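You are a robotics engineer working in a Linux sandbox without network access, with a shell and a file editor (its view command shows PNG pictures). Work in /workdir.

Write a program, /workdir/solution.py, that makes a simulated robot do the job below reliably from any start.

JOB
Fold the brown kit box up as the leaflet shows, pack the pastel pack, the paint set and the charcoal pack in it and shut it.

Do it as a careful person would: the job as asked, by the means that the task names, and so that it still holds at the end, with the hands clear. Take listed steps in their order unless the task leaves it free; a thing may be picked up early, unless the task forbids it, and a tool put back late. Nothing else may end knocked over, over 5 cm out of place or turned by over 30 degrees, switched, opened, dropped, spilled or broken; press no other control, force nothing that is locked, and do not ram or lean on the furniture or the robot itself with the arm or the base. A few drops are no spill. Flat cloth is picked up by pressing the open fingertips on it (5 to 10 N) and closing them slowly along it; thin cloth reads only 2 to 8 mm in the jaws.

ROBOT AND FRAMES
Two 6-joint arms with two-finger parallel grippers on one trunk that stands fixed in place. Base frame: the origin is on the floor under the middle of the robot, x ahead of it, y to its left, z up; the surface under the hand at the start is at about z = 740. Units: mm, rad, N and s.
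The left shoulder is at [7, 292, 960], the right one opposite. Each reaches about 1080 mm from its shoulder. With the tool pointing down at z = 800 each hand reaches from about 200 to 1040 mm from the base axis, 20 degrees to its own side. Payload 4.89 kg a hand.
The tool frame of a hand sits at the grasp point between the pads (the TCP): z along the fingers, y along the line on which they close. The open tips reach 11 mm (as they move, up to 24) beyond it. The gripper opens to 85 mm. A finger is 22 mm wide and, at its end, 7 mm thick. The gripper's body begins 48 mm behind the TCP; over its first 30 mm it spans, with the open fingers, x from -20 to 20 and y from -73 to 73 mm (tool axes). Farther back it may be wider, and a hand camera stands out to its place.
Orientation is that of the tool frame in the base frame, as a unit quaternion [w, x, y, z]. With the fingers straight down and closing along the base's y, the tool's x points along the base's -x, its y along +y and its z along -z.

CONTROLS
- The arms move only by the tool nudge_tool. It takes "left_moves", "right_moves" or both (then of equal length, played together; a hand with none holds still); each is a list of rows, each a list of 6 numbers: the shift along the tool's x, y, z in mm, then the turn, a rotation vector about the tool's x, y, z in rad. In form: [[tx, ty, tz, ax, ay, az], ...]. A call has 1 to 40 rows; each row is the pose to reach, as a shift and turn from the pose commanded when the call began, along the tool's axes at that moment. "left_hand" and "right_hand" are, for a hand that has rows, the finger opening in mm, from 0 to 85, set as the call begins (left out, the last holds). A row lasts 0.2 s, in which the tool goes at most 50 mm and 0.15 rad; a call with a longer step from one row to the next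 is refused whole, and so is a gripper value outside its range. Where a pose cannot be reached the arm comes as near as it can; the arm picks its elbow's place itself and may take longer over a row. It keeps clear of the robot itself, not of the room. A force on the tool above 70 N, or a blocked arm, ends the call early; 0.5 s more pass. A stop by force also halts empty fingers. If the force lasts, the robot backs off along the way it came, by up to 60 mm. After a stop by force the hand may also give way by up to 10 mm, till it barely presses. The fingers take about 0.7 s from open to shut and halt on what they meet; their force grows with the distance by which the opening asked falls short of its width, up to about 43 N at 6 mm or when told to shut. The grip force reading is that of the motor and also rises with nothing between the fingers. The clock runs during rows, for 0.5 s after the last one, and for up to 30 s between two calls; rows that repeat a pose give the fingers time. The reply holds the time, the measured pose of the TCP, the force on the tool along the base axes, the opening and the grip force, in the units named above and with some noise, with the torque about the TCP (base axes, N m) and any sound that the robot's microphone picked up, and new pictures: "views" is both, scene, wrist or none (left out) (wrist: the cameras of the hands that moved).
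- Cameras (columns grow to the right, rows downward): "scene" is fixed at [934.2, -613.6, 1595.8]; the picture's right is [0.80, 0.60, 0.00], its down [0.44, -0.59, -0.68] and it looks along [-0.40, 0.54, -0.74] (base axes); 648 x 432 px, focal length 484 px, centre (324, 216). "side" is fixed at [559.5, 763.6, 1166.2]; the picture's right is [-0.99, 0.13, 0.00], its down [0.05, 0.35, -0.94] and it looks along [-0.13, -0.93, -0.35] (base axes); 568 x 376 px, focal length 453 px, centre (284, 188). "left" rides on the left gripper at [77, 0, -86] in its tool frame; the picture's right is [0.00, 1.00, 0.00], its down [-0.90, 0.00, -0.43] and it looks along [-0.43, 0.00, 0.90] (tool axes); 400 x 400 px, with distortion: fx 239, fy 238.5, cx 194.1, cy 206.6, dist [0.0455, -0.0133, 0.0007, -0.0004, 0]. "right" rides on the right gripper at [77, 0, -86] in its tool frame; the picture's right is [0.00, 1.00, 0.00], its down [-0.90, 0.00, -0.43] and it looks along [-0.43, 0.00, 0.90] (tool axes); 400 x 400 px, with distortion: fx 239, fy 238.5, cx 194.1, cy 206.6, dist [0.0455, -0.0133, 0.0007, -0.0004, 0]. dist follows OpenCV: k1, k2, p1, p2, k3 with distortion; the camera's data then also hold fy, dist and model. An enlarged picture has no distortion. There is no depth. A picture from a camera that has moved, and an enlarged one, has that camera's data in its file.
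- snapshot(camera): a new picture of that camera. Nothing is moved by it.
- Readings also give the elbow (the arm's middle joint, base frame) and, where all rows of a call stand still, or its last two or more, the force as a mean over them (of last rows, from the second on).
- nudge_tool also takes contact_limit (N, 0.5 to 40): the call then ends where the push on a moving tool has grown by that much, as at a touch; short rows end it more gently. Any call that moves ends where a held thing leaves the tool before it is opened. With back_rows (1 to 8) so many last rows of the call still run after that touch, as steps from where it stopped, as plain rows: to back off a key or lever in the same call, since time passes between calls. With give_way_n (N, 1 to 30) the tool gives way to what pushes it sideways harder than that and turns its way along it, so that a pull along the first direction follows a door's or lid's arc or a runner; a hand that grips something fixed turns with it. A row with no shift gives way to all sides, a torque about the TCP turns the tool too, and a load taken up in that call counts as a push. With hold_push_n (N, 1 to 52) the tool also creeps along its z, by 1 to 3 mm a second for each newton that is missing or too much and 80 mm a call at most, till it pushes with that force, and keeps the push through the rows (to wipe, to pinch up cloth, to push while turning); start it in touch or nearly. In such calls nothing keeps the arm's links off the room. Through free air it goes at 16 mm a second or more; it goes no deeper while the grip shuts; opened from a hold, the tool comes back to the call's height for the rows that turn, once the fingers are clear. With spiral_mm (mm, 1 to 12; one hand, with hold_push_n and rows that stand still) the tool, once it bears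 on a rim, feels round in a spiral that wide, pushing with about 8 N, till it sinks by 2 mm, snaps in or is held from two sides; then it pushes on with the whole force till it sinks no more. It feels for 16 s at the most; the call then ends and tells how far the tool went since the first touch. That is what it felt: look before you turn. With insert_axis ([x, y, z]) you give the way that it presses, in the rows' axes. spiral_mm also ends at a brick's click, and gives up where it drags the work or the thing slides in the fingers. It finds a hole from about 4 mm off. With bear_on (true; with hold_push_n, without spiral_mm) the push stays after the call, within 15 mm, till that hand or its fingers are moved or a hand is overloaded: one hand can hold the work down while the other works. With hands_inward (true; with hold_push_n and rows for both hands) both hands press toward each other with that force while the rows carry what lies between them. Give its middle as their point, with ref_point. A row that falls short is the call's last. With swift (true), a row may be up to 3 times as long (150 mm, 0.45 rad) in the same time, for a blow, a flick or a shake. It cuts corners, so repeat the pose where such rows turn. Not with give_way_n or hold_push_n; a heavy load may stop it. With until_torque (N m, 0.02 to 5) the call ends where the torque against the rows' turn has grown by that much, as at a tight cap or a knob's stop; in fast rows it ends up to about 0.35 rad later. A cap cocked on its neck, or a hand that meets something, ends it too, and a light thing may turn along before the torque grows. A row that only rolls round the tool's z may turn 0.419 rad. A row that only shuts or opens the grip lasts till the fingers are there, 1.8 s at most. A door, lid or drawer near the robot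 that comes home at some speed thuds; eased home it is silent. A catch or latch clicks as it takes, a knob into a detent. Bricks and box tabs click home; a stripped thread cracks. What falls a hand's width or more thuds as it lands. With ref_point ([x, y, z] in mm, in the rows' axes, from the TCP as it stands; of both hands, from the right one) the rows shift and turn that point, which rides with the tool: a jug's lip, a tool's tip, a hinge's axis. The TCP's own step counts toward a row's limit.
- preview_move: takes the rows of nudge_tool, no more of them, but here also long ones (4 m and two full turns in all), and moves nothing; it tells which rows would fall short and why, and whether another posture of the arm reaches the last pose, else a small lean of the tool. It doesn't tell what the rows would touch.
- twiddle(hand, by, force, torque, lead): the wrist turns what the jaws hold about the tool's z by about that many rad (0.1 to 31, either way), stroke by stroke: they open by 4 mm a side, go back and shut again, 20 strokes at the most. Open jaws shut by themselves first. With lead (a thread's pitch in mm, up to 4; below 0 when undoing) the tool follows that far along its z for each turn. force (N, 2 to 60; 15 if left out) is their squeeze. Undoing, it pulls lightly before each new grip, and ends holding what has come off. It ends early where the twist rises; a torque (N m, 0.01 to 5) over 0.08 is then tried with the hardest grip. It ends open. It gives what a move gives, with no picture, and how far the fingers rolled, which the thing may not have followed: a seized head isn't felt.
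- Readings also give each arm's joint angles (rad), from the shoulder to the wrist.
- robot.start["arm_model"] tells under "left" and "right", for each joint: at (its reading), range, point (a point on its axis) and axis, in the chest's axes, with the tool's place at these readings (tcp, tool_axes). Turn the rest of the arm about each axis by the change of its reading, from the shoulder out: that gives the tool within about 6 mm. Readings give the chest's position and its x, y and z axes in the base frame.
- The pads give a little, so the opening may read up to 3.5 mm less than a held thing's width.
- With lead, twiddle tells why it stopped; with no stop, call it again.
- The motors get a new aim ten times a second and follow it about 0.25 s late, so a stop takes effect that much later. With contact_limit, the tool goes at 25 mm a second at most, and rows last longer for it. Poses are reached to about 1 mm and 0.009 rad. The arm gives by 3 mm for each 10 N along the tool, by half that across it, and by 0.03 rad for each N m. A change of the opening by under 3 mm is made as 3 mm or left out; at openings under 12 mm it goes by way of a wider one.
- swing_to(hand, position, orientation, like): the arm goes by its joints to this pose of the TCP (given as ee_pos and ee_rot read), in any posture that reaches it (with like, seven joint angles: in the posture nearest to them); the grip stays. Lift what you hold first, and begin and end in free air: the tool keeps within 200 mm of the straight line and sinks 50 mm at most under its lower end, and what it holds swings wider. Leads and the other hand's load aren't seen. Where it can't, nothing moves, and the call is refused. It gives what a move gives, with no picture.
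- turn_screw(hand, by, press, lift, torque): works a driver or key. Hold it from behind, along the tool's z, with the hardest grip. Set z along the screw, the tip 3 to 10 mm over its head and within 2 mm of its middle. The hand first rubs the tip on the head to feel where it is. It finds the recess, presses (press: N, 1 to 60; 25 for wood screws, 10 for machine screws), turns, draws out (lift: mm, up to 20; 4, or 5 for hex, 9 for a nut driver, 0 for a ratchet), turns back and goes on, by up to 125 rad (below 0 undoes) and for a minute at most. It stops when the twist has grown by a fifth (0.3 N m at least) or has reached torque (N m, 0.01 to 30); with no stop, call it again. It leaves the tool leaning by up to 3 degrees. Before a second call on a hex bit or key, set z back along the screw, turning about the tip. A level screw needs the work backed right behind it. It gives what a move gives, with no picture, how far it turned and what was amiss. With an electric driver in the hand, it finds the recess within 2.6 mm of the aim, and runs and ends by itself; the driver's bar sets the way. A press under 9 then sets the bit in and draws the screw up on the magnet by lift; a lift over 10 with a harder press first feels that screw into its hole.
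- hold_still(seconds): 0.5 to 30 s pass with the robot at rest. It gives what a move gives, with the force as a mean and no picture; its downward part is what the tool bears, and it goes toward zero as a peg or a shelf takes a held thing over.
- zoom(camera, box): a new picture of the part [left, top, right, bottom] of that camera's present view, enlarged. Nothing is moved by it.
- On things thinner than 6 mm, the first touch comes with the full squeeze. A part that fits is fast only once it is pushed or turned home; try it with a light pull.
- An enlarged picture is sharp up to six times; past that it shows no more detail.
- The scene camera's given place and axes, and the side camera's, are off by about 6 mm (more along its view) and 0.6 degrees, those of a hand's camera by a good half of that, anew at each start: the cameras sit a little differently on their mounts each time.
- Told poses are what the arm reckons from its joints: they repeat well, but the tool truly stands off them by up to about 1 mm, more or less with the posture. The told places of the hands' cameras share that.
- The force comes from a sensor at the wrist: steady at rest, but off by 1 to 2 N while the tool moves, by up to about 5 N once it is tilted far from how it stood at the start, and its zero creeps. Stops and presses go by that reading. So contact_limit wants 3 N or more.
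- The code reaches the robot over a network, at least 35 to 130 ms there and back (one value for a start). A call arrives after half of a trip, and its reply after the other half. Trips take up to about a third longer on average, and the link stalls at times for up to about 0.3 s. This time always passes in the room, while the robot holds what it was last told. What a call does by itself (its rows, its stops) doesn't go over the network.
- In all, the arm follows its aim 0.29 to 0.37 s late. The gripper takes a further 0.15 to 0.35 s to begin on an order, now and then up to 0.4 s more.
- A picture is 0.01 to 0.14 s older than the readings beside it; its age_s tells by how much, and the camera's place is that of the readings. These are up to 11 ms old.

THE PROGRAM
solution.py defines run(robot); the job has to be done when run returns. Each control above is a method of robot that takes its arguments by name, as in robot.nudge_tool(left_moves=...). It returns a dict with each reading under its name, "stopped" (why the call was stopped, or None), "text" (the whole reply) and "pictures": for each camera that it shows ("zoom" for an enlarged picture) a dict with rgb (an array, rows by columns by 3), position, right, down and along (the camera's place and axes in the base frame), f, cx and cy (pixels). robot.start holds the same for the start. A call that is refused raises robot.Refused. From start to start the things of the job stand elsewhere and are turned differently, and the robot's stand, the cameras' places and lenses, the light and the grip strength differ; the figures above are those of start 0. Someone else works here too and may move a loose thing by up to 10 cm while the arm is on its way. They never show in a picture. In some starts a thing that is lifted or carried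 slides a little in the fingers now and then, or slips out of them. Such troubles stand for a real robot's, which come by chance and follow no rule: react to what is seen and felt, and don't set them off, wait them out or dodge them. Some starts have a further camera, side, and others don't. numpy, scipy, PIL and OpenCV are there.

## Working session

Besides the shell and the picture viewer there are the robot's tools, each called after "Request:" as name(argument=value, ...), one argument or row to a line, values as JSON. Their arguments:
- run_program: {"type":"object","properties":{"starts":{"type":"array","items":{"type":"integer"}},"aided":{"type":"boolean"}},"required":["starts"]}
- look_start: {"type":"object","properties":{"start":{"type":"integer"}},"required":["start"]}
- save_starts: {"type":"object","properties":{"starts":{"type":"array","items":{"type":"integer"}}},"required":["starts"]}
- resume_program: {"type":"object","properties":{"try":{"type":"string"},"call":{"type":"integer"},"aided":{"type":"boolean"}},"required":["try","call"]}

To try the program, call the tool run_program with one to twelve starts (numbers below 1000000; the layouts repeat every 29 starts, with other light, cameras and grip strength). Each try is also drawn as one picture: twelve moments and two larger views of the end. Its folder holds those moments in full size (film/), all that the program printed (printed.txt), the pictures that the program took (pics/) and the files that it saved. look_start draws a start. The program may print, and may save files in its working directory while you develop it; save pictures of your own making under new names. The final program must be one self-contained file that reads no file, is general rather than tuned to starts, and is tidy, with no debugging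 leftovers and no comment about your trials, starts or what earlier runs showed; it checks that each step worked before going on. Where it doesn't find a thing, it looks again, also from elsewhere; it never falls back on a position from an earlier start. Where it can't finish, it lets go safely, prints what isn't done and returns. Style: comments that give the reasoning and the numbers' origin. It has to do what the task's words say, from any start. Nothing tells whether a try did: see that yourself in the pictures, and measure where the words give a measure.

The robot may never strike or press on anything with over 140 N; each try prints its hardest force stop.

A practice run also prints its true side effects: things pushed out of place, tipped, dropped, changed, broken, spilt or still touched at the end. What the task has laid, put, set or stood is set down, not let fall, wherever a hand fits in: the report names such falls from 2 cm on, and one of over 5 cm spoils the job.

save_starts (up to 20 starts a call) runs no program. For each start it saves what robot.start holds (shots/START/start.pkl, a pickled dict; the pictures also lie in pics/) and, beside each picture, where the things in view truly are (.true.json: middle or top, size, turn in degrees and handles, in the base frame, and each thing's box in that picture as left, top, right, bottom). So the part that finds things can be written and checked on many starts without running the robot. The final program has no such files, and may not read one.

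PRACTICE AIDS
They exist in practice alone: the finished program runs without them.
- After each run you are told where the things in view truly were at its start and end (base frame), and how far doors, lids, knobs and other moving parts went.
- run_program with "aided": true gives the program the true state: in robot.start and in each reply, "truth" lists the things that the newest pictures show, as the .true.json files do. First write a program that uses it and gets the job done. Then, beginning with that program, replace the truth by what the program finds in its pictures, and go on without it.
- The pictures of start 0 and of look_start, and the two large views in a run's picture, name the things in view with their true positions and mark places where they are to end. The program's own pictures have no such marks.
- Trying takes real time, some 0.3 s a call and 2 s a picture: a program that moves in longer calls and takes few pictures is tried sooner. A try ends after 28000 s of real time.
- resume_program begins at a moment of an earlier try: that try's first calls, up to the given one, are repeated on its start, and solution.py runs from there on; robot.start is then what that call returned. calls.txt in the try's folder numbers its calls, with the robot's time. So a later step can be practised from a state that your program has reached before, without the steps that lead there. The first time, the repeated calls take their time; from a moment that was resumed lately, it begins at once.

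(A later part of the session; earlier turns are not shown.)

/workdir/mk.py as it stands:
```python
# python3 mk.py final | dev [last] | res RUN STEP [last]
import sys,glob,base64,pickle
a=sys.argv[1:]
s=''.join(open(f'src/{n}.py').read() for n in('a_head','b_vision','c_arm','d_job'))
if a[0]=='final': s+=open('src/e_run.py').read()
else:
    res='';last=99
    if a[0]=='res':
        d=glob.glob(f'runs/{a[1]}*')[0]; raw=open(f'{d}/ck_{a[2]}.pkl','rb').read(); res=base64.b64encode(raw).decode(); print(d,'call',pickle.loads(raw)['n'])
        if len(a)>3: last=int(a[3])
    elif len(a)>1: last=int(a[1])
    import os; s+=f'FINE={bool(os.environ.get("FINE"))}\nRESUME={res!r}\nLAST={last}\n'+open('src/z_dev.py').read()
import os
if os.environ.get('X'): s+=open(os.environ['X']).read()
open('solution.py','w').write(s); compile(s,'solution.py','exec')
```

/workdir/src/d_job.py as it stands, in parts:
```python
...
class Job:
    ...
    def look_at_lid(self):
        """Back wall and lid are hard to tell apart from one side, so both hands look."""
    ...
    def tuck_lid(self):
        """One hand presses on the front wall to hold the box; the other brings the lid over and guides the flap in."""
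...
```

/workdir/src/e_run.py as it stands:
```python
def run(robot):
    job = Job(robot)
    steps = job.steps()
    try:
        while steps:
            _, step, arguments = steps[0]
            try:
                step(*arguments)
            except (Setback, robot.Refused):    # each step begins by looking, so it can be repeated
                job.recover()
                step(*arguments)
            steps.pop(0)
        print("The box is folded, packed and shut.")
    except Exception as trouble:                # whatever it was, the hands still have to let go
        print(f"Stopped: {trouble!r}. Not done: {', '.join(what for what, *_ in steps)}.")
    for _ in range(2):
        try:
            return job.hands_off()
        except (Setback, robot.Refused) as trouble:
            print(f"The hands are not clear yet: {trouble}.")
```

Request:
run_program(
  starts=[62,82,77],
  aided=true,
)

```text
start 62: the program ran to its end; ended at 1291 s after 752 calls; force stops 0; side effects: none; picture: runs/049_start62/film.png
truly, at the start (base frame, mm): brown kit box middle [440.0, -7.0, 741.0], turned -74.0 degrees; pastel pack middle [399.0, 232.0, 749.0], turned -130.0 degrees; brown kit box inside top [441.0, -7.0, 742.0], turned -74.0 degrees; paint set middle [346.0, -289.0, 748.0], turned 87.0 degrees; charcoal pack middle [477.0, -244.0, 748.0], turned 141.0 degrees; brown kit box left lid wing middle [586.0, 143.0, 741.0], turned to 0.0 degrees (shut 90.0, open 0.0); brown kit box lid flap middle [692.0, 67.0, 741.0], turned to -0.0 degrees (shut 90.0, open 0.0); brown kit box lid middle [612.0, 43.0, 741.0], turned to -0.0 degrees (shut 90.0, open 0.0); brown kit box left back ear middle [495.0, 126.0, 741.0], turned to 0.0 degrees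 (shut 90.0, open 0.0); brown kit box right back ear middle [559.0, -89.0, 741.0], turned to 0.0 degrees (shut 90.0, open 0.0); brown kit box right side middle [472.0, -115.0, 741.0], turned to -0.0 degrees (shut 90.0, open 0.0); leaflet middle [860.0, -44.0, 873.0], turned -82.0 degrees; brown kit box back wall middle [528.0, 19.0, 741.0], turned to -0.0 degrees (shut 90.0, open 0.0); brown kit box right lid wing middle [644.0, -54.0, 741.0], turned to 0.0 degrees (shut 90.0, open 0.0); brown kit box right front ear middle [384.0, -141.0, 741.0], turned to -0.0 degrees (shut 90.0, open 0.0); brown kit box left side middle [408.0, 101.0, 741.0], turned to -0.0 degrees (shut 90.0, open 0.0)
truly, at the end (base frame, mm): brown kit box middle [409.0, -19.0, 741.0], turned -73.0 degrees; pastel pack middle [398.0, 25.0, 751.0], turned 17.0 degrees; brown kit box inside top [410.0, -19.0, 742.0], turned -73.0 degrees; paint set middle [309.0, -377.0, 748.0], turned 86.0 degrees; charcoal pack middle [477.0, -244.0, 748.0], turned 141.0 degrees; brown kit box left lid wing middle [513.0, 96.0, 838.0], turned to 96.5 degrees (shut 90.0, open 0.0); brown kit box lid flap middle [581.0, 32.0, 889.0], turned to 58.5 degrees (shut 90.0, open 0.0); brown kit box right side middle [433.0, -102.0, 768.0], turned to 89.0 degrees (shut 90.0, open 0.0); brown kit box left side middle [384.0, 64.0, 768.0], turned to 89.1 degrees (shut 90.0, open 0.0); brown kit box left back ear middle [454.0, 55.0, 768.0], turned to 86.4 degrees (shut 90.0, open 0.0); brown kit box right lid wing middle [559.0, -58.0, 838.0], turned to 97.7 degrees (shut 90.0, open 0.0); brown kit box right front ear middle [365.0, -91.0, 768.0], turned to 89.6 degrees (shut 90.0, open 0.0); brown kit box lid middle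 [548.0, 22.0, 822.0], turned to 4.3 degrees (shut 90.0, open 0.0); brown kit box right back ear middle [487.0, -56.0, 768.0], turned to 86.3 degrees (shut 90.0, open 0.0); brown kit box wall top middle [349.0, -37.0, 794.0], turned to 82.8 degrees (shut 90.0, open 0.0); brown kit box left front ear middle [333.0, 18.0, 768.0], turned to 89.6 degrees (shut 90.0, open 0.0)
truly, parts that move: brown kit box left lid wing turns from 90 (shut) to 0 (open) degrees: 0 at the start, 0 to 163.1 on the way, 96.5 at the end; brown kit box lid flap turns from 90 (shut) to 0 (open) degrees: -0 at the start, -0 to 149.4 on the way, 58.5 at the end; brown kit box lid turns from 90 (shut) to 0 (open) degrees: -0 at the start, -0 to 15.9 on the way, 4.3 at the end; brown kit box left back ear turns from 90 (shut) to 0 (open) degrees: 0 at the start, -9.5 to 147 on the way, 86.4 at the end; brown kit box right back ear turns from 90 (shut) to 0 (open) degrees: 0 at the start, -11.8 to 144.1 on the way, 86.3 at the end; brown kit box right side turns from 90 (shut) to 0 (open) degrees: -0 at the start, -0 to 143.5 on the way, 89 at the end; brown kit box back wall turns from 90 (shut) to 0 (open) degrees: -0 at the start, -0 to 72.5 on the way, 43.1 at the end; brown kit box right lid wing turns from 90 (shut) to 0 (open) degrees: 0 at the start, 0 to 164.5 on the way, 97.7 at the end
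packing the paint set: the paint set is not between the fingers
packing the paint set: the right arm cannot get there
packing the paint set: the right arm cannot get there
packing the paint set: the right arm cannot get there
packing the paint set: the right arm cannot get there
packing the paint set: the right arm cannot get there
packing the paint set: the right arm cannot get there
packing the paint set: the right arm cannot get there
packing the paint set: the right arm cannot get there
packing the paint set: the right arm cannot get there
packing the paint set: the right arm cannot get there
packing the paint set: the right arm cannot get there
FAILED packing Unfinished('packing the paint set')

start 82: the program ran to its end; ended at 1108 s after 565 calls; force stops 0; side effects: none; picture: runs/049_start82/film.png
truly, at the start (base frame, mm): brown kit box middle [468.0, -13.0, 741.0], turned -60.0 degrees; pastel pack middle [381.0, 263.0, 749.0], turned 14.0 degrees; brown kit box inside top [469.0, -13.0, 742.0], turned -60.0 degrees; paint set middle [385.0, -297.0, 748.0], turned -19.0 degrees; charcoal pack middle [506.0, -316.0, 748.0], turned 98.0 degrees; brown kit box lid flap middle [696.0, 117.0, 741.0], turned to -0.0 degrees (shut 90.0, open 0.0); brown kit box lid middle [623.0, 76.0, 741.0], turned to -0.0 degrees (shut 90.0, open 0.0); brown kit box left lid wing middle [575.0, 166.0, 741.0], turned to 0.0 degrees (shut 90.0, open 0.0); leaflet middle [860.0, 6.0, 873.0], turned -87.0 degrees; brown kit box back wall middle [547.0, 32.0, 741.0], turned to -0.0 degrees (shut 90.0, open 0.0); brown kit box right lid wing middle [677.0, -12.0, 741.0], turned to 0.0 degrees (shut 90.0, open 0.0); brown kit box left back ear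 middle [491.0, 129.0, 741.0], turned to 0.0 degrees (shut 90.0, open 0.0); brown kit box right back ear middle [603.0, -66.0, 741.0], turned to 0.0 degrees (shut 90.0, open 0.0); brown kit box left side middle [412.0, 84.0, 741.0], turned to -0.0 degrees (shut 90.0, open 0.0); brown kit box right side middle [524.0, -111.0, 741.0], turned to -0.0 degrees (shut 90.0, open 0.0); fox t-shirt middle [683.0, -808.0, 776.0], its own corners (two of the hem, then the upper outer ends) [[604.0, -807.0, 742.0], [676.0, -797.0, 742.0], [731.0, -900.0, 741.0], [628.0, -725.0, 741.0]], the middle of its top edge [766.0, -821.0, 745.0], 19% lying open
truly, at the end (base frame, mm): brown kit box middle [438.0, -37.0, 741.0], turned -60.0 degrees; pastel pack middle [417.0, 4.0, 751.0], turned 30.0 degrees; brown kit box inside top [439.0, -36.0, 742.0], turned -60.0 degrees; paint set middle [462.0, -73.0, 750.0], turned 31.0 degrees; charcoal pack middle [439.0, -34.0, 750.0], turned 31.0 degrees; brown kit box right front ear middle [413.0, -118.0, 768.0], turned to 89.6 degrees (shut 90.0, open 0.0); brown kit box left back ear middle [462.0, 45.0, 768.0], turned to 89.5 degrees (shut 90.0, open 0.0); brown kit box left lid wing middle [399.0, 34.0, 774.0], turned to 95.9 degrees (shut 90.0, open 0.0); brown kit box left side middle [394.0, 38.0, 768.0], turned to 89.3 degrees (shut 90.0, open 0.0); brown kit box right lid wing middle [480.0, -105.0, 774.0], turned to 95.9 degrees (shut 90.0, open 0.0); brown kit box right side middle [481.0, -111.0, 768.0], turned to 89.3 degrees (shut 90.0, open 0.0); brown kit box wall top middle [384.0, -68.0, 794.0], turned to 84.7 degrees (shut 90.0, open 0.0); brown kit box front wall middle [382.0, -69.0, 768.0], turned to 89.5 degrees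 (shut 90.0, open 0.0); brown kit box lid flap middle [389.0, -65.0, 771.0], turned to 86.2 degrees (shut 90.0, open 0.0); brown kit box inner wall middle [386.0, -67.0, 768.0], turned to 95.8 degrees (shut 90.0, open 0.0); brown kit box back wall middle [494.0, -4.0, 768.0], turned to 87.8 degrees (shut 90.0, open 0.0)
truly, parts that move: brown kit box lid flap turns from 90 (shut) to 0 (open) degrees: -0 at the start, -0 to 115.6 on the way, 86.2 at the end; brown kit box lid turns from 90 (shut) to 0 (open) degrees: -0 at the start, -0 to 92.4 on the way, 92.4 at the end; brown kit box left lid wing turns from 90 (shut) to 0 (open) degrees: 0 at the start, 0 to 163.5 on the way, 95.9 at the end; brown kit box back wall turns from 90 (shut) to 0 (open) degrees: -0 at the start, -0.1 to 90.5 on the way, 87.8 at the end; brown kit box right lid wing turns from 90 (shut) to 0 (open) degrees: 0 at the start, 0 to 163.3 on the way, 95.9 at the end; brown kit box left back ear turns from 90 (shut) to 0 (open) degrees: 0 at the start, -8.6 to 145.4 on the way, 89.5 at the end; brown kit box right back ear turns from 90 (shut) to 0 (open) degrees: 0 at the start, -11.1 to 145.3 on the way, 89.5 at the end; brown kit box left side turns from 90 (shut) to 0 (open) degrees: -0 at the start, -0 to 142 on the way, 89.3 at the end
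done 564 1105.3

start 77: the program ran to its end; ended at 1234 s after 683 calls; force stops 0; side effects: none; picture: runs/049_start77/film.png
truly, at the start (base frame, mm): brown kit box middle [450.0, -29.0, 741.0], turned -74.0 degrees; pastel pack middle [393.0, 206.0, 749.0], turned -168.0 degrees; brown kit box inside top [451.0, -29.0, 742.0], turned -74.0 degrees; paint set middle [381.0, -341.0, 748.0], turned -127.0 degrees; charcoal pack middle [488.0, -355.0, 748.0], turned 65.0 degrees; brown kit box left lid wing middle [596.0, 120.0, 741.0], turned to 0.0 degrees (shut 90.0, open 0.0); brown kit box lid flap middle [702.0, 44.0, 741.0], turned to -0.0 degrees (shut 90.0, open 0.0); brown kit box lid middle [622.0, 20.0, 741.0], turned to -0.0 degrees (shut 90.0, open 0.0); brown kit box left back ear middle [506.0, 104.0, 741.0], turned to 0.0 degrees (shut 90.0, open 0.0); brown kit box back wall middle [538.0, -4.0, 741.0], turned to -0.0 degrees (shut 90.0, open 0.0); leaflet middle [853.0, -14.0, 873.0], turned -76.0 degrees; brown kit box left side middle [419.0, 79.0, 741.0], turned to -0.0 degrees (shut 90.0, open 0.0); brown kit box right lid wing middle [653.0, -77.0, 741.0], turned to 0.0 degrees (shut 90.0, open 0.0); brown kit box right back ear middle [568.0, -112.0, 741.0], turned to 0.0 degrees (shut 90.0, open 0.0); brown kit box left front ear middle [331.0, 53.0, 741.0], turned to -0.0 degrees (shut 90.0, open 0.0); brown kit box right side middle [481.0, -138.0, 741.0], turned to -0.0 degrees (shut 90.0, open 0.0)
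truly, at the end (base frame, mm): brown kit box middle [418.0, -40.0, 741.0], turned -76.0 degrees; pastel pack middle [410.0, 5.0, 751.0], turned -166.0 degrees; brown kit box inside top [419.0, -40.0, 742.0], turned -76.0 degrees; paint set middle [429.0, -82.0, 750.0], turned -166.0 degrees; charcoal pack middle [419.0, -35.0, 750.0], turned 14.0 degrees; brown kit box right side middle [439.0, -124.0, 768.0], turned to 89.3 degrees (shut 90.0, open 0.0); brown kit box right lid wing middle [439.0, -117.0, 774.0], turned to 97.0 degrees (shut 90.0, open 0.0); brown kit box left lid wing middle [400.0, 38.0, 774.0], turned to 96.1 degrees (shut 90.0, open 0.0); brown kit box left side middle [397.0, 43.0, 768.0], turned to 89.3 degrees (shut 90.0, open 0.0); brown kit box left back ear middle [464.0, 31.0, 768.0], turned to 89.5 degrees (shut 90.0, open 0.0); brown kit box right front ear middle [371.0, -111.0, 768.0], turned to 89.6 degrees (shut 90.0, open 0.0); brown kit box right back ear middle [492.0, -81.0, 768.0], turned to 89.5 degrees (shut 90.0, open 0.0); brown kit box wall top middle [357.0, -56.0, 794.0], turned to 84.4 degrees (shut 90.0, open 0.0); brown kit box left front ear middle [343.0, 0.0, 768.0], turned to 89.6 degrees (shut 90.0, open 0.0); brown kit box lid middle [423.0, -39.0, 794.0], turned to 92.3 degrees (shut 90.0, open 0.0); brown kit box lid flap middle [363.0, -54.0, 771.0], turned to 86.3 degrees (shut 90.0, open 0.0)
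truly, parts that move: brown kit box left lid wing turns from 90 (shut) to 0 (open) degrees: 0 at the start, 0 to 163.9 on the way, 96.1 at the end; brown kit box lid flap turns from 90 (shut) to 0 (open) degrees: -0 at the start, -0 to 115.8 on the way, 86.3 at the end; brown kit box lid turns from 90 (shut) to 0 (open) degrees: -0 at the start, -0.4 to 92.3 on the way, 92.3 at the end; brown kit box left back ear turns from 90 (shut) to 0 (open) degrees: 0 at the start, -7.6 to 146.8 on the way, 89.5 at the end; brown kit box back wall turns from 90 (shut) to 0 (open) degrees: -0 at the start, -1.6 to 90.5 on the way, 87.8 at the end; brown kit box left side turns from 90 (shut) to 0 (open) degrees: -0 at the start, -0 to 141.4 on the way, 89.3 at the end; brown kit box right lid wing turns from 90 (shut) to 0 (open) degrees: 0 at the start, 0 to 165.2 on the way, 97 at the end; brown kit box right back ear turns from 90 (shut) to 0 (open) degrees: 0 at the start, -11.9 to 143.2 on the way, 89.5 at the end
packing the pastel pack: the pastel pack is not between the fingers
packing the charcoal pack: the charcoal pack slipped out of the fingers
done 682 1231.5
```

```bash
cd /workdir && awk '/^STEP 7/{p=1} /^STEP 9/{p=0} p' runs/049_start62/log.txt | grep -v "travel:" | cut -c1-290
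```

```text
STEP 7 #265 t523 folding the flap and the wings
  #268 t528 r feel:534<hold:873<set_panel:979 tip[142.   -0.1   9.9] F[-0.6 -0.4 -0.2] g0.0   
  #269 t531 r hold:874<set_panel:979<crease_lid:1172 tip[142.1  -0.1   8. ] F[-6.9  0.7 26.3] g0.0   
LOOK #272 t534 read_box  ag 0.80 cpu0.5 box(409,-19,16) dpos [ 0.2 -0.1] dyaw 0.5 fron=90/90 top=88/85 inne=92/94 lside=90/89 lfear=90/90 lbear=86/86 rside=90/89 rfear=90/90 rbear=86/84
  #275 t541 l feel:534<fold:918<act:976 tip[302.5  -0.1   6.3] F[ 0.  -0.2  0.3] g0.0   
  #276 t543 l fold:921<act:976<set_panel:979 tip[302.3  -0.6   0.7] F[ 0.3 -0.2 -0.2] g0.0 STOP in row 6 (left hand): the force on the tool changed by as much as was asked; the c  
  #277 t545 l fold:926<act:976<set_panel:979 tip[296.1   0.4   0.5] F[2.6 1.  1.5] g0.0   
  #278 t546 l fold:933<act:976<set_panel:979 tip[296.1   0.4   0.5] F[3.6 1.2 1.1] g0.0   
  #279 t547 l fold:933<act:976<set_panel:979 tip[296.    0.5   0.6] F[ 7.4 -0.2  0.2] g0.0   
  #280 t549 l fold:935<act:976<set_panel:979 tip[296.    0.5   0.5] F[ 7.4 -0.2  0.5] g0.0   
  #281 t556 l fold:937<act:976<set_panel:979 tip[236.3   0.4  44.7] F[-7.5  6.8 27.9] g0.0   | lid flap=107
  #282 t559 r fold:939<act:976<set_panel:979 tip[142.2   0.5   7.9] F[-4.7  0.1 24.7] g0.0   
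  #283 t563 l fold:940<act:976<set_panel:979 tip[288.    0.5  32.9] F[ 0.1 -0.1  0.1] g0.0   | box=410,-19,741,-74,0 lid flap=46
LOOK #287 t568 read_box  ag 0.79 cpu0.5 box(410,-19,16) dpos [-0.2  0.1] dyaw 0.5 fron=90/90 top=88/85 inne=92/94 flap=47/46 lside=90/89 lfear=90/90 lbear=86/86 rside=90/89 rfear=90/90 rbear=86/84
  #290 t574 l feel:534<fold:915<act:976 tip[289.3  -0.4  31.5] F[-0.5 -0.4  0.1] g0.0   
  #291 t581 l fold:937<act:976<set_panel:979 tip[222.2  -0.3  18.9] F[-0.2  0.3  0.7] g0.0   | lid flap=149
  #292 t584 r fold:939<act:976<set_panel:979 tip[141.8   0.4   8. ] F[-6.   0.2 25.1] g0.0   
  #293 t587 l fold:940<act:976<set_panel:979 tip[275.1  -0.9  34.8] F[-1.2 -0.1 -0.5] g0.0   | lid flap=86
LOOK #297 t592 read_box  ag 0.78 cpu0.5 box(409,-19,16) dpos [-0.6 -0.1] dyaw 0.5 fron=90/90 top=88/85 inne=92/95 flap=86/86 lside=90/89 lfear=90/90 lbear=86/86 rside=90/89 rfear=90/90 rbear=86/84
  #300 t599 l feel:534<unfold:953<act:974 tip[221.4  -0.6  25.8] F[-0.7  0.   0.5] g0.0   
  #301 t602 l unfold:954<act:974<set_panel:979 tip[252.   -0.5  25.5] F[-1.7 -0.2  0.9] g0.0   | lid flap=44
  #302 t608 r unfold:955<act:974<set_panel:979 tip[142.4   0.3   8. ] F[-5.5  0.8 25.3] g0.0   
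  #303 t610 l unfold:956<act:974<set_panel:979 tip[221.3  -0.3  25.7] F[-0.4 -0.7  0.1] g0.0   | lid flap=67
LOOK #307 t615 read_box  ag 0.79 cpu0.5 box(410,-19,16) dpos [-0.4  0.1] dyaw 0.5 fron=90/90 top=88/85 inne=92/95 flap=67/67 lside=90/89 lfear=90/90 lbear=86/86 rside=90/89 rfear=90/90 rbear=86/84
  #313 t626 r feel:534<hold:873<set_panel:979 tip[180.1 -34.8   9.4] F[ 0.  -0.2 -0.1] g0.0   
  #314 t628 r hold:874<set_panel:979<crease_lid:1178 tip[180.4 -35.    5.7] F[-5.3  1.7 24.6] g0.0   
LOOK #317 t631 read_box  ag 0.90 cpu0.4 box(409,-19,16) dpos [ 0.5 -0.3] dyaw 0.4 fron=90/90 top=88/85 inne=92/95 flap=67/67 lside=90/89 lfear=90/90 lbear=86/86 rside=90/89 rfear=90/90 rbear=86/84
  #320 t636 l feel:534<fold:918<act:976 tip[184.9 145.8   5.3] F[-0.5 -0.6  0.7] g0.0   
  #321 t638 l fold:921<act:976<set_panel:979 tip[184.5 145.1   0.5] F[-0.9 -1.  -0.6] g0.0 STOP in row 5 (left hand): the force on the tool changed by as much as was asked; the c  
  #322 t640 l fold:926<act:976<set_panel:979 tip[185.1 138.9   0.5] F[-0.9  2.7  2.6] g0.0   
  #323 t641 l fold:933<act:976<set_panel:979 tip[185.1 138.8   0.6] F[-0.6  6.8  3.2] g0.0   
  #324 t642 l fold:933<act:976<set_panel:979 tip[185.1 138.8   0.6] F[-0.6  6.7  3.2] g0.0   
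  #325 t644 l fold:933<act:976<set_panel:979 tip[185.2 138.8   0.6] F[-1.9  9.2  4.1] g0.0   
  #326 t646 l fold:935<act:976<set_panel:979 tip[185.2 138.7   0.6] F[-1.9  9.2  4.1] g0.0   
  #327 t654 l fold:937<act:976<set_panel:979 tip[185.5  63.3  16.9] F[-0.  1.  1.] g0.0   | box=410,-19,741,-74,0 left lid wing=153
  #328 t656 l fold:937<act:976<set_panel:979 tip[185.4  61.3  12. ] F[-0.7 -0.7  1.5] g0.0   | left lid wing=163
  #329 t662 r fold:939<act:976<set_panel:979 tip[181.  -35.1   5.7] F[-4.5  0.3 24.7] g0.0   
  #330 t665 l fold:940<act:976<set_panel:979 tip[185.2 111.8  36.7] F[-0.9 -0.9 -0.4] g0.0   | left lid wing=97
LOOK #334 t669 read_box  ag 0.89 cpu0.5 box(409,-20,16) dpos [-1.  -1.2] dyaw 0.5 fron=90/90 top=88/85 inne=92/95 flap=66/67 lside=90/89 lfear=90/90 lbear=86/86 lwing=95/97 rside=90/89 rfear=90/90 rbear=86/84
  #340 t680 l feel:534<hold:873<set_panel:979 tip[180.3  34.4   9.4] F[0.  0.1 0.3] g0.0   
  #341 t683 l hold:874<set_panel:979<crease_lid:1178 tip[180.3  34.7   5.8] F[-5.   2.3 24.9] g0.0   
LOOK #344 t686 read_box  ag 0.86 cpu0.5 box(410,-19,16) dpos [-0.3  0.8] dyaw 0.4 fron=90/90 top=88/85 inne=92/95 flap=68/67 lside=90/89 lfear=90/90 lbear=86/86 lwing=95/97 rside=90/89 rfear=90/90 rbear=86/84
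  #347 t692 r feel:534<fold:918<act:976 tip[ 185.  -145.7    5.3] F[-0.2  0.2  0.8] g0.0   
  #348 t693 r fold:921<act:976<set_panel:979 tip[ 184.5 -145.3    0.7] F[ 0.3 -0.1  0.9] g0.0 STOP in row 5 (right hand): the force on the tool changed by as much as was asked; the   
  #349 t695 r fold:926<act:976<set_panel:979 tip[ 185.4 -140.5    1. ] F[-0.2 -6.1  2.8] g0.0   
  #350 t696 r fold:933<act:976<set_panel:979 tip[ 185.4 -140.4    1. ] F[-1.4 -7.9  3.7] g0.0   
  #351 t698 r fold:933<act:976<set_panel:979 tip[ 185.4 -140.3    1. ] F[ -0.3 -10.6   3. ] g0.0   
  #352 t700 r fold:935<act:976<set_panel:979 tip[ 185.4 -140.3    1. ] F[ 0.1 -9.9  2.8] g0.0   
  #353 t709 r fold:937<act:976<set_panel:979 tip[186.6 -63.8  15.9] F[ 0.7 -0.1  1.8] g0.0   | box=410,-19,741,-74,0 right lid wing=156
  #354 t710 r fold:937<act:976<set_panel:979 tip[186.4 -61.8  11.8] F[-0.2 -1.2  2.1] g0.0   | right lid wing=164
  #355 t717 r fold:939<act:976<set_panel:979 tip[186.4 -61.8  11.8] F[ 0.3 -1.1  2.1] g0.0   
  #356 t720 r fold:940<act:976<set_panel:979 tip[ 186.1 -112.3   35.7] F[ 0.1 -0.1  0.7] g0.0   | right lid wing=98
LOOK #360 t724 read_box  ag 0.86 cpu0.5 box(410,-19,16) dpos [-0.3 -0.2] dyaw 0.3 fron=90/90 top=88/85 inne=92/95 flap=67/67 lside=90/89 lfear=90/90 lbear=86/86 lwing=95/97 rside=90/89 rfear=90/90 rbear=86/84 rwing=98/98
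STEP 8 #360 t724 raising the lid
LOOK #375 t746 read_box  ag 0.95 cpu2.7 box(409,-18,16) dpos [-0.3  0.5] dyaw 0.3 fron=90/90 top=88/84 inne=92/95 back=2/-0 lid=-3/0 flap=68/67 lside=90/89 lfear=90/90 lbear=86/86 lwing=95/97 rside=90/89 rfear=90/90 rbear=86/84 rwing=98/98
  #378 t755 r feel:534<pinch_front:1136<act:1212 tip[-61.7 -35.3  24.2] F[ 0.3  0.3 -0.2] g30.0   
  #379 t757 r grip:538<pinch_front:1137<act:1212 tip[-61.8 -35.   23.6] F[0.  0.  0.6] g6.5   | inner wall=96
  #382 t763 l feel:534<act:1215<raise_lid:1229 tip[239.4  35.1  29.7] F[-0.6 -0.2  0. ] g70.1   
  #383 t766 l grip:538<act:1216<raise_lid:1229 tip[239.3  35.1  21.9] F[-1.1 -0.4  0. ] g1.9   | lid flap=90
  #384 t774 l act:1220<raise_lid:1229<<module>:75 tip[ 79.5  35.7 190. ] F[ 0.6 -0.5  1.1] g1.9   | lid flap=41 lid=12 right back ear=89 back wall=72
  #385 t777 l act:1220<raise_lid:1229<<module>:75 tip[ 16.8  35.6 188.2] F[ 0.5 -0.9 -0.6] g1.9   | lid flap=19 lid=16 right back ear=90
  #386 t793 r act:1221<raise_lid:1229<<module>:75 tip[-62.  -34.8  23.9] F[-0.7  1.7  1.3] g6.5   | box=409,-18,741,-73,0
  #387 t800 l act:1222<raise_lid:1229<<module>:75 tip[169.6  35.2 151. ] F[2.7 1.6 2.2] g1.9   | box=409,-19,741,-73,0 lid flap=65 lid=7 right back ear=86
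  #388 t802 l grip:538<let_go:1143<act:1223 tip[167.   35.3 155.6] F[-0.3  0.6 -0.9] g60.5   | lid flap=58 lid=4
  #389 t803 l let_go:1145<act:1223<raise_lid:1229 tip[146.1  35.7 200.8] F[-0.9  0.3 -1.5] g60.5   
  #390 t805 r grip:538<let_go:1143<act:1224 tip[-61.9 -35.3  24.2] F[-0.1  0.  -0.6] g30.0   | wall top=83
  #391 t807 r let_go:1145<act:1224<raise_lid:1229 tip[-61.4 -56.4  69.3] F[ 0.   0.5 -0.2] g30.0   
LOOK #407 t828 read_box  ag 0.95 cpu2.9 box(408,-18,17) dpos [-0.6  0.6] dyaw -0.4 fron=90/90 top=88/83 inne=92/96 back=43/43 lid=4/4 flap=58/58 lside=90/89 lfear=90/90 lbear=86/86 lwing=95/96 rside=90/89 rfear=90/90 rbear=86/86 rwing=98/98
```

```bash
cd /workdir && awk '/^STEP 9/{p=1} p' runs/049_start62/log.txt | sed -n 22,75p | cut -c1-330
```

```text
  #436 t876 l travel:583<travel:657<park:664 tip[115.8 309.7 259. ] F[-0.5 -0.4  0.1] g51.1   
  #438 t880 r travel:583<travel:657<look:701 tip[  2.   38.3 246.6] F[ 0.2 -0.3  0.1] g30.0   
LOOK #439 t880 read_box  ag 0.91 cpu0.3 box(409,-19,16) dpos [-0.  -0.1] dyaw -0.5 fron=90/90 top=88/83 inne=92/96 back=40/43 lid=9/4 flap=58/58 lside=90/89 lfear=90/90 lbear=86/86 lwing=95/96 rside=90/89 rfear=90/90 rbear=86/86 rwing=98/98
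  #441 t884 r travel:583<travel:657<look:701 tip[-135.4 -253.2  172.1] F[-0.1 -0.2 -0.2] g30.0   
LOOK #442 t884 find_pack   cpu0.0 box(409,-19,16) dpos [-0.  -0.1] dyaw -0.5 fron=90/90 top=88/83 inne=92/96 back=40/43 lid=9/4 flap=58/58 lside=90/89 lfear=90/90 lbear=86/86 lwing=95/96 rside=90/89 rfear=90/90 rbear=86/86 rwing=98/98
  #444 t886 r travel:583<travel:657<pick_up:1361 tip[-136.5 -240.5   86. ] F[0.2 0.4 0.2] g79.9   
  #446 t890 r pick_up:1366<carry_in:1441<act:1488 tip[-135.9 -241.9   15.9] F[0.3 0.6 0.4] g79.9   | paint set=309,-377,748,86,0
  #447 t892 r grip:538<pick_up:1369<carry_in:1441 tip[-136.  -242.1    7.9] F[ 0.6 -0.2  0. ] g49.9   
  #448 t894 r grip:538<pick_up:1371<carry_in:1441 tip[-135.9 -242.    15.9] F[0.3 0.1 0.2] g79.9   
SETBACK #448 t894 the paint set is not between the fingers
  #449 t897 r lift:548<travel:577<travel:657 tip[-136.2 -241.2  256.1] F[ 0.8 -0.  -0.2] g79.9   
  #451 t899 r travel:583<travel:657<park:664 tip[ -73.3 -323.3  266.6] F[-0.1  0.  -0.2] g79.9   
  #453 t902 l travel:583<travel:657<look:701 tip[ 30.5  77.9 318.1] F[ 0.1 -0.1 -0.5] g51.1   
  #456 t905 l travel:583<travel:657<park:664 tip[114.2 310.5 259.7] F[-1.  -0.5  0. ] g51.1   
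  #458 t908 r travel:583<travel:657<look:701 tip[ 30.7 -79.8 325.9] F[-0.3  0.3 -0.4] g79.9   
  #461 t912 r travel:583<travel:657<park:664 tip[ -74.5 -321.8  267. ] F[ 0.3  0.3 -0.1] g79.9   
LOOK #461 t912 read_box  ag 0.95 cpu0.4 box(408,-19,17) dpos [-0.8  0.4] dyaw -0.4 fron=90/90 top=88/83 inne=92/96 back=40/43 lid=9/4 flap=58/58 lside=90/89 lfear=90/90 lbear=86/86 lwing=95/96 rside=90/89 rfear=90/90 rbear=86/86 rwing=98/98 paint d[37.8 88.1] 2
  #463 t916 r travel:583<travel:657<look:701 tip[  0.1  38.8 257.4] F[-0.1 -0.1  0.2] g79.9   
LOOK #464 t916 read_box  ag 0.92 cpu0.3 box(409,-19,16) dpos [0.2 0.2] dyaw -0.6 fron=90/90 top=88/83 inne=92/96 back=39/43 lid=9/4 flap=58/58 lside=90/89 lfear=90/90 lbear=86/86 lwing=95/96 rside=90/89 rfear=90/90 rbear=86/86 rwing=98/98 paint d[37.8 88.1] 2
  #466 t920 r travel:583<travel:657<look:701 tip[-136.6 -256.5  183.1] F[0.5 0.3 0. ] g79.9   
  #468 t921 r lift:548<travel:577<travel:657 tip[-136.7 -257.1  256.4] F[ 0.2 -0.1 -0.7] g79.9   
#469 preview right travel:581<travel:657<look:701 right hand would fall short: row 2, 3, 4, 5, 6 (row 2: joint 6 at its end (1 is at the shoulder); short by 8.0 mm and 0.262 rad; another posture of the arm reaches the last pose)
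  #471 t926 r unwind:569<travel:588<travel:657 tip[-136.3 -257.2  256.4] F[ 0.3  0.5 -0.8] g79.9   
  #473 t929 r travel:583<travel:657<look:701 tip[-196.3 -269.3  315. ] F[0.4 0.3 0.1] g79.9   
LOOK #474 t929 find_pack   cpu0.2 box(409,-19,16) dpos [0.2 0.2] dyaw -0.6 fron=90/90 top=88/83 inne=92/96 back=39/43 lid=9/4 flap=58/58 lside=90/89 lfear=90/90 lbear=86/86 lwing=95/96 rside=90/89 rfear=90/90 rbear=86/86 rwing=98/98
#475 preview right travel:581<travel:657<pick_up:1361 right hand would fall short: row 7 (row 7: the arm would meet the robot's body; short by 54.0 mm and 0.0 rad; no clear posture reaches the last pose from here; it does with the tool turned by [-0.017, -0.262, 0.0] rad about the base axes)
  #477 t932 r unwind:569<travel:588<travel:657 tip[-196.6 -268.5  315.2] F[-0.3  0.2 -0.1] g79.9   
#478 preview right travel:581<travel:657<pick_up:1361 right hand would fall short: row 5 (row 5: the arm would meet the robot's body; short by 54.0 mm and 0.0 rad; no clear posture reaches the last pose from here; it does with the tool turned by [-0.017, -0.262, 0.0] rad about the base axes)
#479 preview right travel:581<travel:657<pick_up:1361 right hand would fall short: row 6 (row 6: the arm would meet the robot's body; short by 54.0 mm and 0.0 rad; no clear posture reaches the last pose from here; it does with the tool turned by [0.017, 0.262, 0.0] rad about the base axes)
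SETBACK #479 t932 the right arm cannot get there
  #481 t935 r travel:583<travel:657<park:664 tip[ -72.9 -323.5  267.3] F[ 0.3  0.6 -0.3] g79.9   
  #483 t938 l travel:583<travel:657<look:701 tip[ 31.1  78.2 318.5] F[-1.1  0.4  0.2] g51.1   
  #486 t941 l travel:583<travel:657<park:664 tip[113.9 309.6 258. ] F[-0.5 -0.8  0.1] g51.1   
  #488 t945 r travel:583<travel:657<look:701 tip[ 31.  -80.2 325.7] F[-0.1  0.1 -0.6] g79.9   
  #491 t948 r travel:583<travel:657<park:664 tip[ -72.1 -322.8  267.7] F[0.5 0.3 0.3] g79.9   
LOOK #491 t948 read_box  ag 0.95 cpu0.4 box(408,-18,17) dpos [-0.7  0.6] dyaw -0.4 fron=90/90 top=88/83 inne=92/96 back=39/43 lid=9/4 flap=58/58 lside=90/89 lfear=90/90 lbear=86/86 lwing=95/96 rside=90/89 rfear=90/90 rbear=86/86 rwing=98/98
  #493 t952 r travel:583<travel:657<look:701 tip[ -1.6  38.5 256.3] F[ 0.4 -0.1  0.5] g79.9   
LOOK #494 t952 read_box  ag 0.91 cpu0.3 box(409,-19,16) dpos [0.1 0.3] dyaw -0.5 fron=90/90 top=88/83 inne=92/96 back=39/43 lid=9/4 flap=58/58 lside=90/89 lfear=90/90 lbear=86/86 lwing=95/96 rside=90/89 rfear=90/90 rbear=86/86 rwing=98/98
  #496 t956 r travel:583<travel:657<look:701 tip[-199.1 -330.6  183. ] F[ 0.3  0.1 -0.3] g79.9   
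LOOK #497 t956 find_pack   cpu0.0 box(409,-19,16) dpos [0.1 0.3] dyaw -0.5 fron=90/90 top=88/83 inne=92/96 back=39/43 lid=9/4 flap=58/58 lside=90/89 lfear=90/90 lbear=86/86 lwing=95/96 rside=90/89 rfear=90/90 rbear=86/86 rwing=98/98
#498 preview right travel:581<travel:657<pick_up:1361 right hand would fall short: row 4 (row 4: the arm would meet the robot's body; short by 50.0 mm and 0.0 rad; no clear posture reaches the last pose from here; it does with the tool turned by [-0.017, -0.262, 0.0] rad about the base axes)
  #500 t962 r unwind:569<travel:588<travel:657 tip[-199.  -331.1  183.2] F[ 0.   0.1 -0.6] g79.9   
#501 preview right travel:581<travel:657<pick_up:1361 right hand would fall short: row 6 (row 6: the arm would meet the robot's body; short by 50.0 mm and 0.0 rad; no clear posture reaches the last pose from here; it does with the tool turned by [-0.017, -0.262, 0.0] rad about the base axes)
#502 preview right travel:581<travel:657<pick_up:1361 right hand would fall short: row 5 (row 5: the arm would meet the robot's body; short by 50.0 mm and 0.0 rad; no clear posture reaches the last pose from here; it does with the tool turned by [0.017, 0.262, 0.0] rad about the base axes)
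SETBACK #502 t962 the right arm cannot get there
  #503 t963 r lift:548<travel:577<travel:657 tip[-199.  -331.   256.6] F[ 0.3  0.1 -0.7] g79.9   
  #505 t968 r travel:583<travel:657<park:664 tip[ -73.  -322.6  267.3] F[0.2 0.2 0.1] g79.9   
  #507 t971 l travel:583<travel:657<look:701 tip[ 29.7  79.  318.2] F[-0.1 -0.4 -0.3] g51.1   
  #510 t974 l travel:583<travel:657<park:664 tip[114.6 310.3 260.4] F[-1.3 -1.  -0.4] g51.1   
  #512 t977 r travel:583<travel:657<look:701 tip[ 29.9 -80.1 325.8] F[-0.1 -0.3 -0.6] g79.9   
  #515 t980 r travel:583<travel:657<park:664 tip[ -74.5 -322.5  267.7] F[0.3 0.4 0. ] g79.9   
LOOK #515 t980 read_box  ag 0.95 cpu0.4 box(408,-19,17) dpos [-1.   0.5] dyaw -0.4 fron=90/90 top=88/83 inne=92/96 back=39/43 lid=9/4 flap=58/58 lside=90/89 lfear=90/90 lbear=86/86 lwing=95/96 rside=90/89 rfear=90/90 rbear=86/86 rwing=98/98
  #517 t984 r travel:583<travel:657<look:701 tip[  1.5  38.6 257.2] F[ 0.3 -0.5  0.4] g79.9   
LOOK #518 t984 read_box  ag 0.91 cpu0.3 box(409,-19,16) dpos [-0.1  0.1] dyaw -0.5 fron=90/90 top=88/83 inne=92/96 back=39/43 lid=9/4 flap=58/58 lside=90/89 lfear=90/90 lbear=86/86 lwing=95/96 rside=90/89 rfear=90/90 rbear=86/86 rwing=98/98
```

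```bash
cd /workdir && cat > x4.py <<'E'

def experiment(job, spy):
    for a in job.arms.values(): a.aim = a.pose
    job.parked = set(); job.holder = None; job.height = 245.0
    job.look_at_lid(); job.tuck_lid(); job.look_at_lid()
E
FINE=1 X=x4.py python3 mk.py res 049_start62 9 10; grep -h "left the tool\|STOP.*left the\|STOP.*held" runs/04[3-9]*/log.txt | cut -c1-200 | head; grep -h "STOP" runs/04[3-9]*/log.txt | sed 's/.*STOP//' | sed 's/row [0-9]*//' | cut -c1-70 | sort | uniq -c; echo; for r in runs/04[3479]*; do echo $r $(awk '/^STEP 7/{p=1} /lid wing=1[0-9][0-9]/{p=0} p' $r/log.txt | grep "fold:9.*lid flap=" | sed 's/.*tip\(\[[^]]*\]\) F\(\[[^]]*\]\).*lid flap=\([0-9]*\).*/\1\2 \3;/' | tr -s ' ' | tr '\n' ' '); done
```

```text
runs/049_start62 call 407
  #274 t548 l grip:510<roll_in:1050<act:1008 tip[-54.3  45.7  26.9] F[ 1.9 -0.8  0.5] g24.1 STOP in row 3 (left hand): the held thing left the tool; the commanded pose is now the   | left side=87 wall
  #279 t556 l feel:506<roll_in:1049<act:1008 tip[-62.6  45.1  20.1] F[ 2.7  0.4 -0.7] g10.9 STOP in row 2 (left hand): the held thing left the tool; the commanded pose is now the   | wall top=47 inner
  #222 t439 l feel:506<roll_in:1049<act:1008 tip[-52.4  44.7  30.3] F[2.6 0.8 1.5] g30.4 STOP in row 3 (left hand): the held thing left the tool; the commanded pose is now the   | left side=86 wall to
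  #224 t442 l feel:506<roll_in:1049<act:1008 tip[-55.7  45.   25.5] F[3.3 1.1 1. ] g24.5 STOP in row 3 (left hand): the held thing left the tool; the commanded pose is now the   | left side=87 wall to
  #226 t446 l feel:506<roll_in:1049<act:1008 tip[-59.3  44.9  22.8] F[3.4 0.9 0. ] g18.0 STOP in row 3 (left hand): the held thing left the tool; the commanded pose is now the   | wall top=31
  #228 t449 l feel:506<roll_in:1049<act:1008 tip[-61.5  44.9  21.5] F[ 3.2  1.1 -0.1] g11.6 STOP in row 2 (left hand): the held thing left the tool; the commanded pose is now the   | wall top=42
  #479 t887 r travel:555<travel:626<act:1343 tip[   5.1 -191.7   87.7] F[ 1.5  1.9 -0.2] g49.6 STOP in row 20 (right hand): the held thing left the tool; the commanded pose is now th  | paint set=334,
  #221 t465 l feel:506<roll_in:1049<act:1008 tip[-57.4  44.6  23.9] F[ 2.8 -0.   0.1] g24.9 STOP in row 2 (left hand): the held thing left the tool; the commanded pose is now the   | left side=87 wall
  #223 t468 l feel:506<roll_in:1049<act:1008 tip[-59.1  44.7  22.8] F[ 2.6  0.2 -0.1] g18.3 STOP in row 2 (left hand): the held thing left the tool; the commanded pose is now the   | right side=88 wal
  #225 t472 l feel:506<roll_in:1049<act:1008 tip[-61.6  44.7  20.7] F[ 2.8 -0.2 -0.7] g10.5 STOP in row 2 (left hand): the held thing left the tool; the commanded pose is now the   | wall top=45
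    101  in  (left hand): the force on the tool changed by as much as was aske
      1  in  (left hand): the force on the tool passed its limit at 70 N (the 
     37  in  (left hand): the held thing left the tool; the commanded pose is 
    121  in  (right hand): the force on the tool changed by as much as was ask
     42  in  (right hand): the held thing left the tool; the commanded pose is

runs/043_start0
runs/043_start12
runs/043_start18
runs/043_start25
runs/044_start30 [237. 0.2 32.4][ 1.5 -0.7 0. ] 115; [286.2 0.2 32.8][-0. -0.1 -0.7] 64;
runs/044_start37 [236.6 0.1 33.3][ 1.7 -0.1 0.4] 115; [286. -0.2 33.5][-0.3 0.8 0.6] 64;
runs/044_start39 [237.7 0.4 32.6][ 1.3 -0.9 0.8] 115; [286.7 0.3 32.5][-0.2 -0.3 1. ] 64;
runs/044_start40 [237.4 -0. 33.2][ 1. -0.2 1.6] 113; [286.8 -0.4 33. ][-0.7 -0.2 0.4] 63;
runs/044_start42 [237.7 -0. 32.1][ 1.8 -1.3 1.5] 114; [287. 0.6 33. ][ 0.3 -0.1 0. ] 63;
runs/044_start44 [237. 0. 32.9][ 1.1 -0.4 0.7] 114; [286.8 -0.1 32.9][-1.2 0.1 -0.3] 64;
runs/044_start49
runs/044_start57 [238. 0.3 32.5][1. 0.1 1. ] 113; [286.8 -0.1 32.8][-0.4 -0.6 -0.1] 62;
runs/047_start32 [237. -0.3 32.6][2. 0.4 0.9] 114; [286.9 0.1 32.2][-0.2 0.1 -0.1] 63;
runs/047_start35 [236.8 -0.4 32.8][1.3 0.4 0.7] 8; [295.4 -0.1 5.1][ 4.2 -0.2 1. ] 9; [238.3 0.3 32.8][ 2.2 -0.2 1.3] 112; [286.5 -0.3 32.7][ 0.6 -0.1 0.2] 62;
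runs/047_start36 [237.6 -0.8 32.7][ 2. -1.1 1.3] 114; [287.2 0. 32.9][-0.2 -0.6 1. ] 63;
runs/047_start38 [237.1 -0.2 32.1][ 0.9 -0.4 0.6] 116; [287.1 0.1 32.1][-0.9 0.1 0.5] 64;
runs/047_start43 [237.2 -0.2 32.4][1.3 0.4 0.6] 113; [285.9 -0.6 32.5][-0.7 0.4 -0.1] 63;
runs/047_start46 [238. -0.7 32.8][2.2 0.9 0.3] 113; [287.5 -0.5 32.8][ 0.9 0.2 -0.2] 63;
runs/047_start49 [237.7 0.2 33.4][1. 0.9 0.6] 113; [287.4 0.2 34.3][-0.6 -0.5 0.3] 62;
runs/047_start52 [237.4 0.4 32.3][-0.4 -0.1 -0.4] 8; [296.5 -0.1 5.8][5. 0.2 0.5] 9; [237.1 0.1 32.6][ 1.4 -0.4 -0.3] 116; [286.7 0. 32.9][-0.9 -0.1 0.7] 64;
runs/047_start55 [237.5 0.4 32.9][1.4 0.5 0.2] 113; [286.4 0.5 33.4][-0.4 0.8 0.6] 63;
runs/049_start62 [236.3 0.4 44.7][-7.5 6.8 27.9] 107; [288. 0.5 32.9][ 0.1 -0.1 0.1] 46; [222.2 -0.3 18.9][-0.2 0.3 0.7] 149; [275.1 -0.9 34.8][-1.2 -0.1 -0.5] 86; [252. -0.5 25.5][-1.7 -0.2 0.9] 44; [221.3 -0.3 25.7][-0.4 -0.7 0.1] 67;
runs/049_start77 [236.9 0.5 32.5][0.7 0.3 0.9] 116; [286.5 0.6 32. ][-0.2 0.7 -0.2] 65;
runs/049_start82 [237.8 -0. 32.2][ 1.3 -0.6 0.6] 116; [287.9 -0.3 33. ][ 0.4 -0.6 0. ] 64;
```

Request:
resume_program(
  try="048_start62",
  call=498,
  aided=true,
)

```text
start 62: the program ran to its end; ended at 1076 s after 54 calls; force stops 0; side effects: none; picture: runs/050_start62/film.png
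truly, at the start (base frame, mm): brown kit box middle [440.0, -7.0, 741.0], turned -74.0 degrees; pastel pack middle [399.0, 232.0, 749.0], turned -130.0 degrees; brown kit box inside top [441.0, -7.0, 742.0], turned -74.0 degrees; paint set middle [346.0, -289.0, 748.0], turned 87.0 degrees; charcoal pack middle [477.0, -244.0, 748.0], turned 141.0 degrees; brown kit box left lid wing middle [586.0, 143.0, 741.0], turned to 0.0 degrees (shut 90.0, open 0.0); brown kit box lid flap middle [692.0, 67.0, 741.0], turned to -0.0 degrees (shut 90.0, open 0.0); brown kit box lid middle [612.0, 43.0, 741.0], turned to -0.0 degrees (shut 90.0, open 0.0); brown kit box left back ear middle [495.0, 126.0, 741.0], turned to 0.0 degrees (shut 90.0, open 0.0); brown kit box right back ear middle [559.0, -89.0, 741.0], turned to 0.0 degrees (shut 90.0, open 0.0); brown kit box right side middle [472.0, -115.0, 741.0], turned to -0.0 degrees (shut 90.0, open 0.0); leaflet middle [860.0, -44.0, 873.0], turned -82.0 degrees; brown kit box back wall middle [528.0, 19.0, 741.0], turned to -0.0 degrees (shut 90.0, open 0.0); brown kit box right lid wing middle [644.0, -54.0, 741.0], turned to 0.0 degrees (shut 90.0, open 0.0); brown kit box right front ear middle [384.0, -141.0, 741.0], turned to -0.0 degrees (shut 90.0, open 0.0); brown kit box left side middle [408.0, 101.0, 741.0], turned to -0.0 degrees (shut 90.0, open 0.0)
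truly, at the end (base frame, mm): brown kit box middle [408.0, -17.0, 741.0], turned -74.0 degrees; pastel pack middle [397.0, 26.0, 751.0], turned 16.0 degrees; brown kit box inside top [409.0, -17.0, 742.0], turned -74.0 degrees; paint set middle [424.0, -58.0, 750.0], turned 16.0 degrees; charcoal pack middle [411.0, -14.0, 750.0], turned 16.0 degrees; brown kit box left lid wing middle [517.0, 97.0, 834.0], turned to 96.8 degrees (shut 90.0, open 0.0); brown kit box lid flap middle [584.0, 33.0, 885.0], turned to 57.6 degrees (shut 90.0, open 0.0); brown kit box right side middle [431.0, -100.0, 768.0], turned to 89.1 degrees (shut 90.0, open 0.0); brown kit box left side middle [384.0, 66.0, 768.0], turned to 89.1 degrees (shut 90.0, open 0.0); brown kit box left back ear middle [454.0, 56.0, 768.0], turned to 86.4 degrees (shut 90.0, open 0.0); brown kit box right front ear middle [363.0, -89.0, 768.0], turned to 89.6 degrees (shut 90.0, open 0.0); brown kit box right lid wing middle [560.0, -57.0, 834.0], turned to 97.3 degrees (shut 90.0, open 0.0); brown kit box lid middle [550.0, 23.0, 818.0], turned to 9.8 degrees (shut 90.0, open 0.0); brown kit box right back ear middle [486.0, -56.0, 768.0], turned to 85.9 degrees (shut 90.0, open 0.0); brown kit box wall top middle [348.0, -34.0, 794.0], turned to 84.2 degrees (shut 90.0, open 0.0); brown kit box left front ear middle [332.0, 21.0, 768.0], turned to 89.6 degrees (shut 90.0, open 0.0)
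truly, parts that move: brown kit box left lid wing turns from 90 (shut) to 0 (open) degrees: 0 at the start, 0 to 163.6 on the way, 96.8 at the end; brown kit box lid flap turns from 90 (shut) to 0 (open) degrees: -0 at the start, -0 to 147.1 on the way, 57.6 at the end; brown kit box lid turns from 90 (shut) to 0 (open) degrees: -0 at the start, -0 to 28.3 on the way, 9.8 at the end; brown kit box left back ear turns from 90 (shut) to 0 (open) degrees: 0 at the start, -10.6 to 147 on the way, 86.4 at the end; brown kit box right back ear turns from 90 (shut) to 0 (open) degrees: 0 at the start, -11.9 to 144.2 on the way, 85.9 at the end; brown kit box right side turns from 90 (shut) to 0 (open) degrees: -0 at the start, -0 to 143.6 on the way, 89.1 at the end; brown kit box back wall turns from 90 (shut) to 0 (open) degrees: -0 at the start, -0.2 to 90.5 on the way, 37.7 at the end; brown kit box right lid wing turns from 90 (shut) to 0 (open) degrees: 0 at the start, 0 to 164.3 on the way, 97.3 at the end
done 460 1073.4
```

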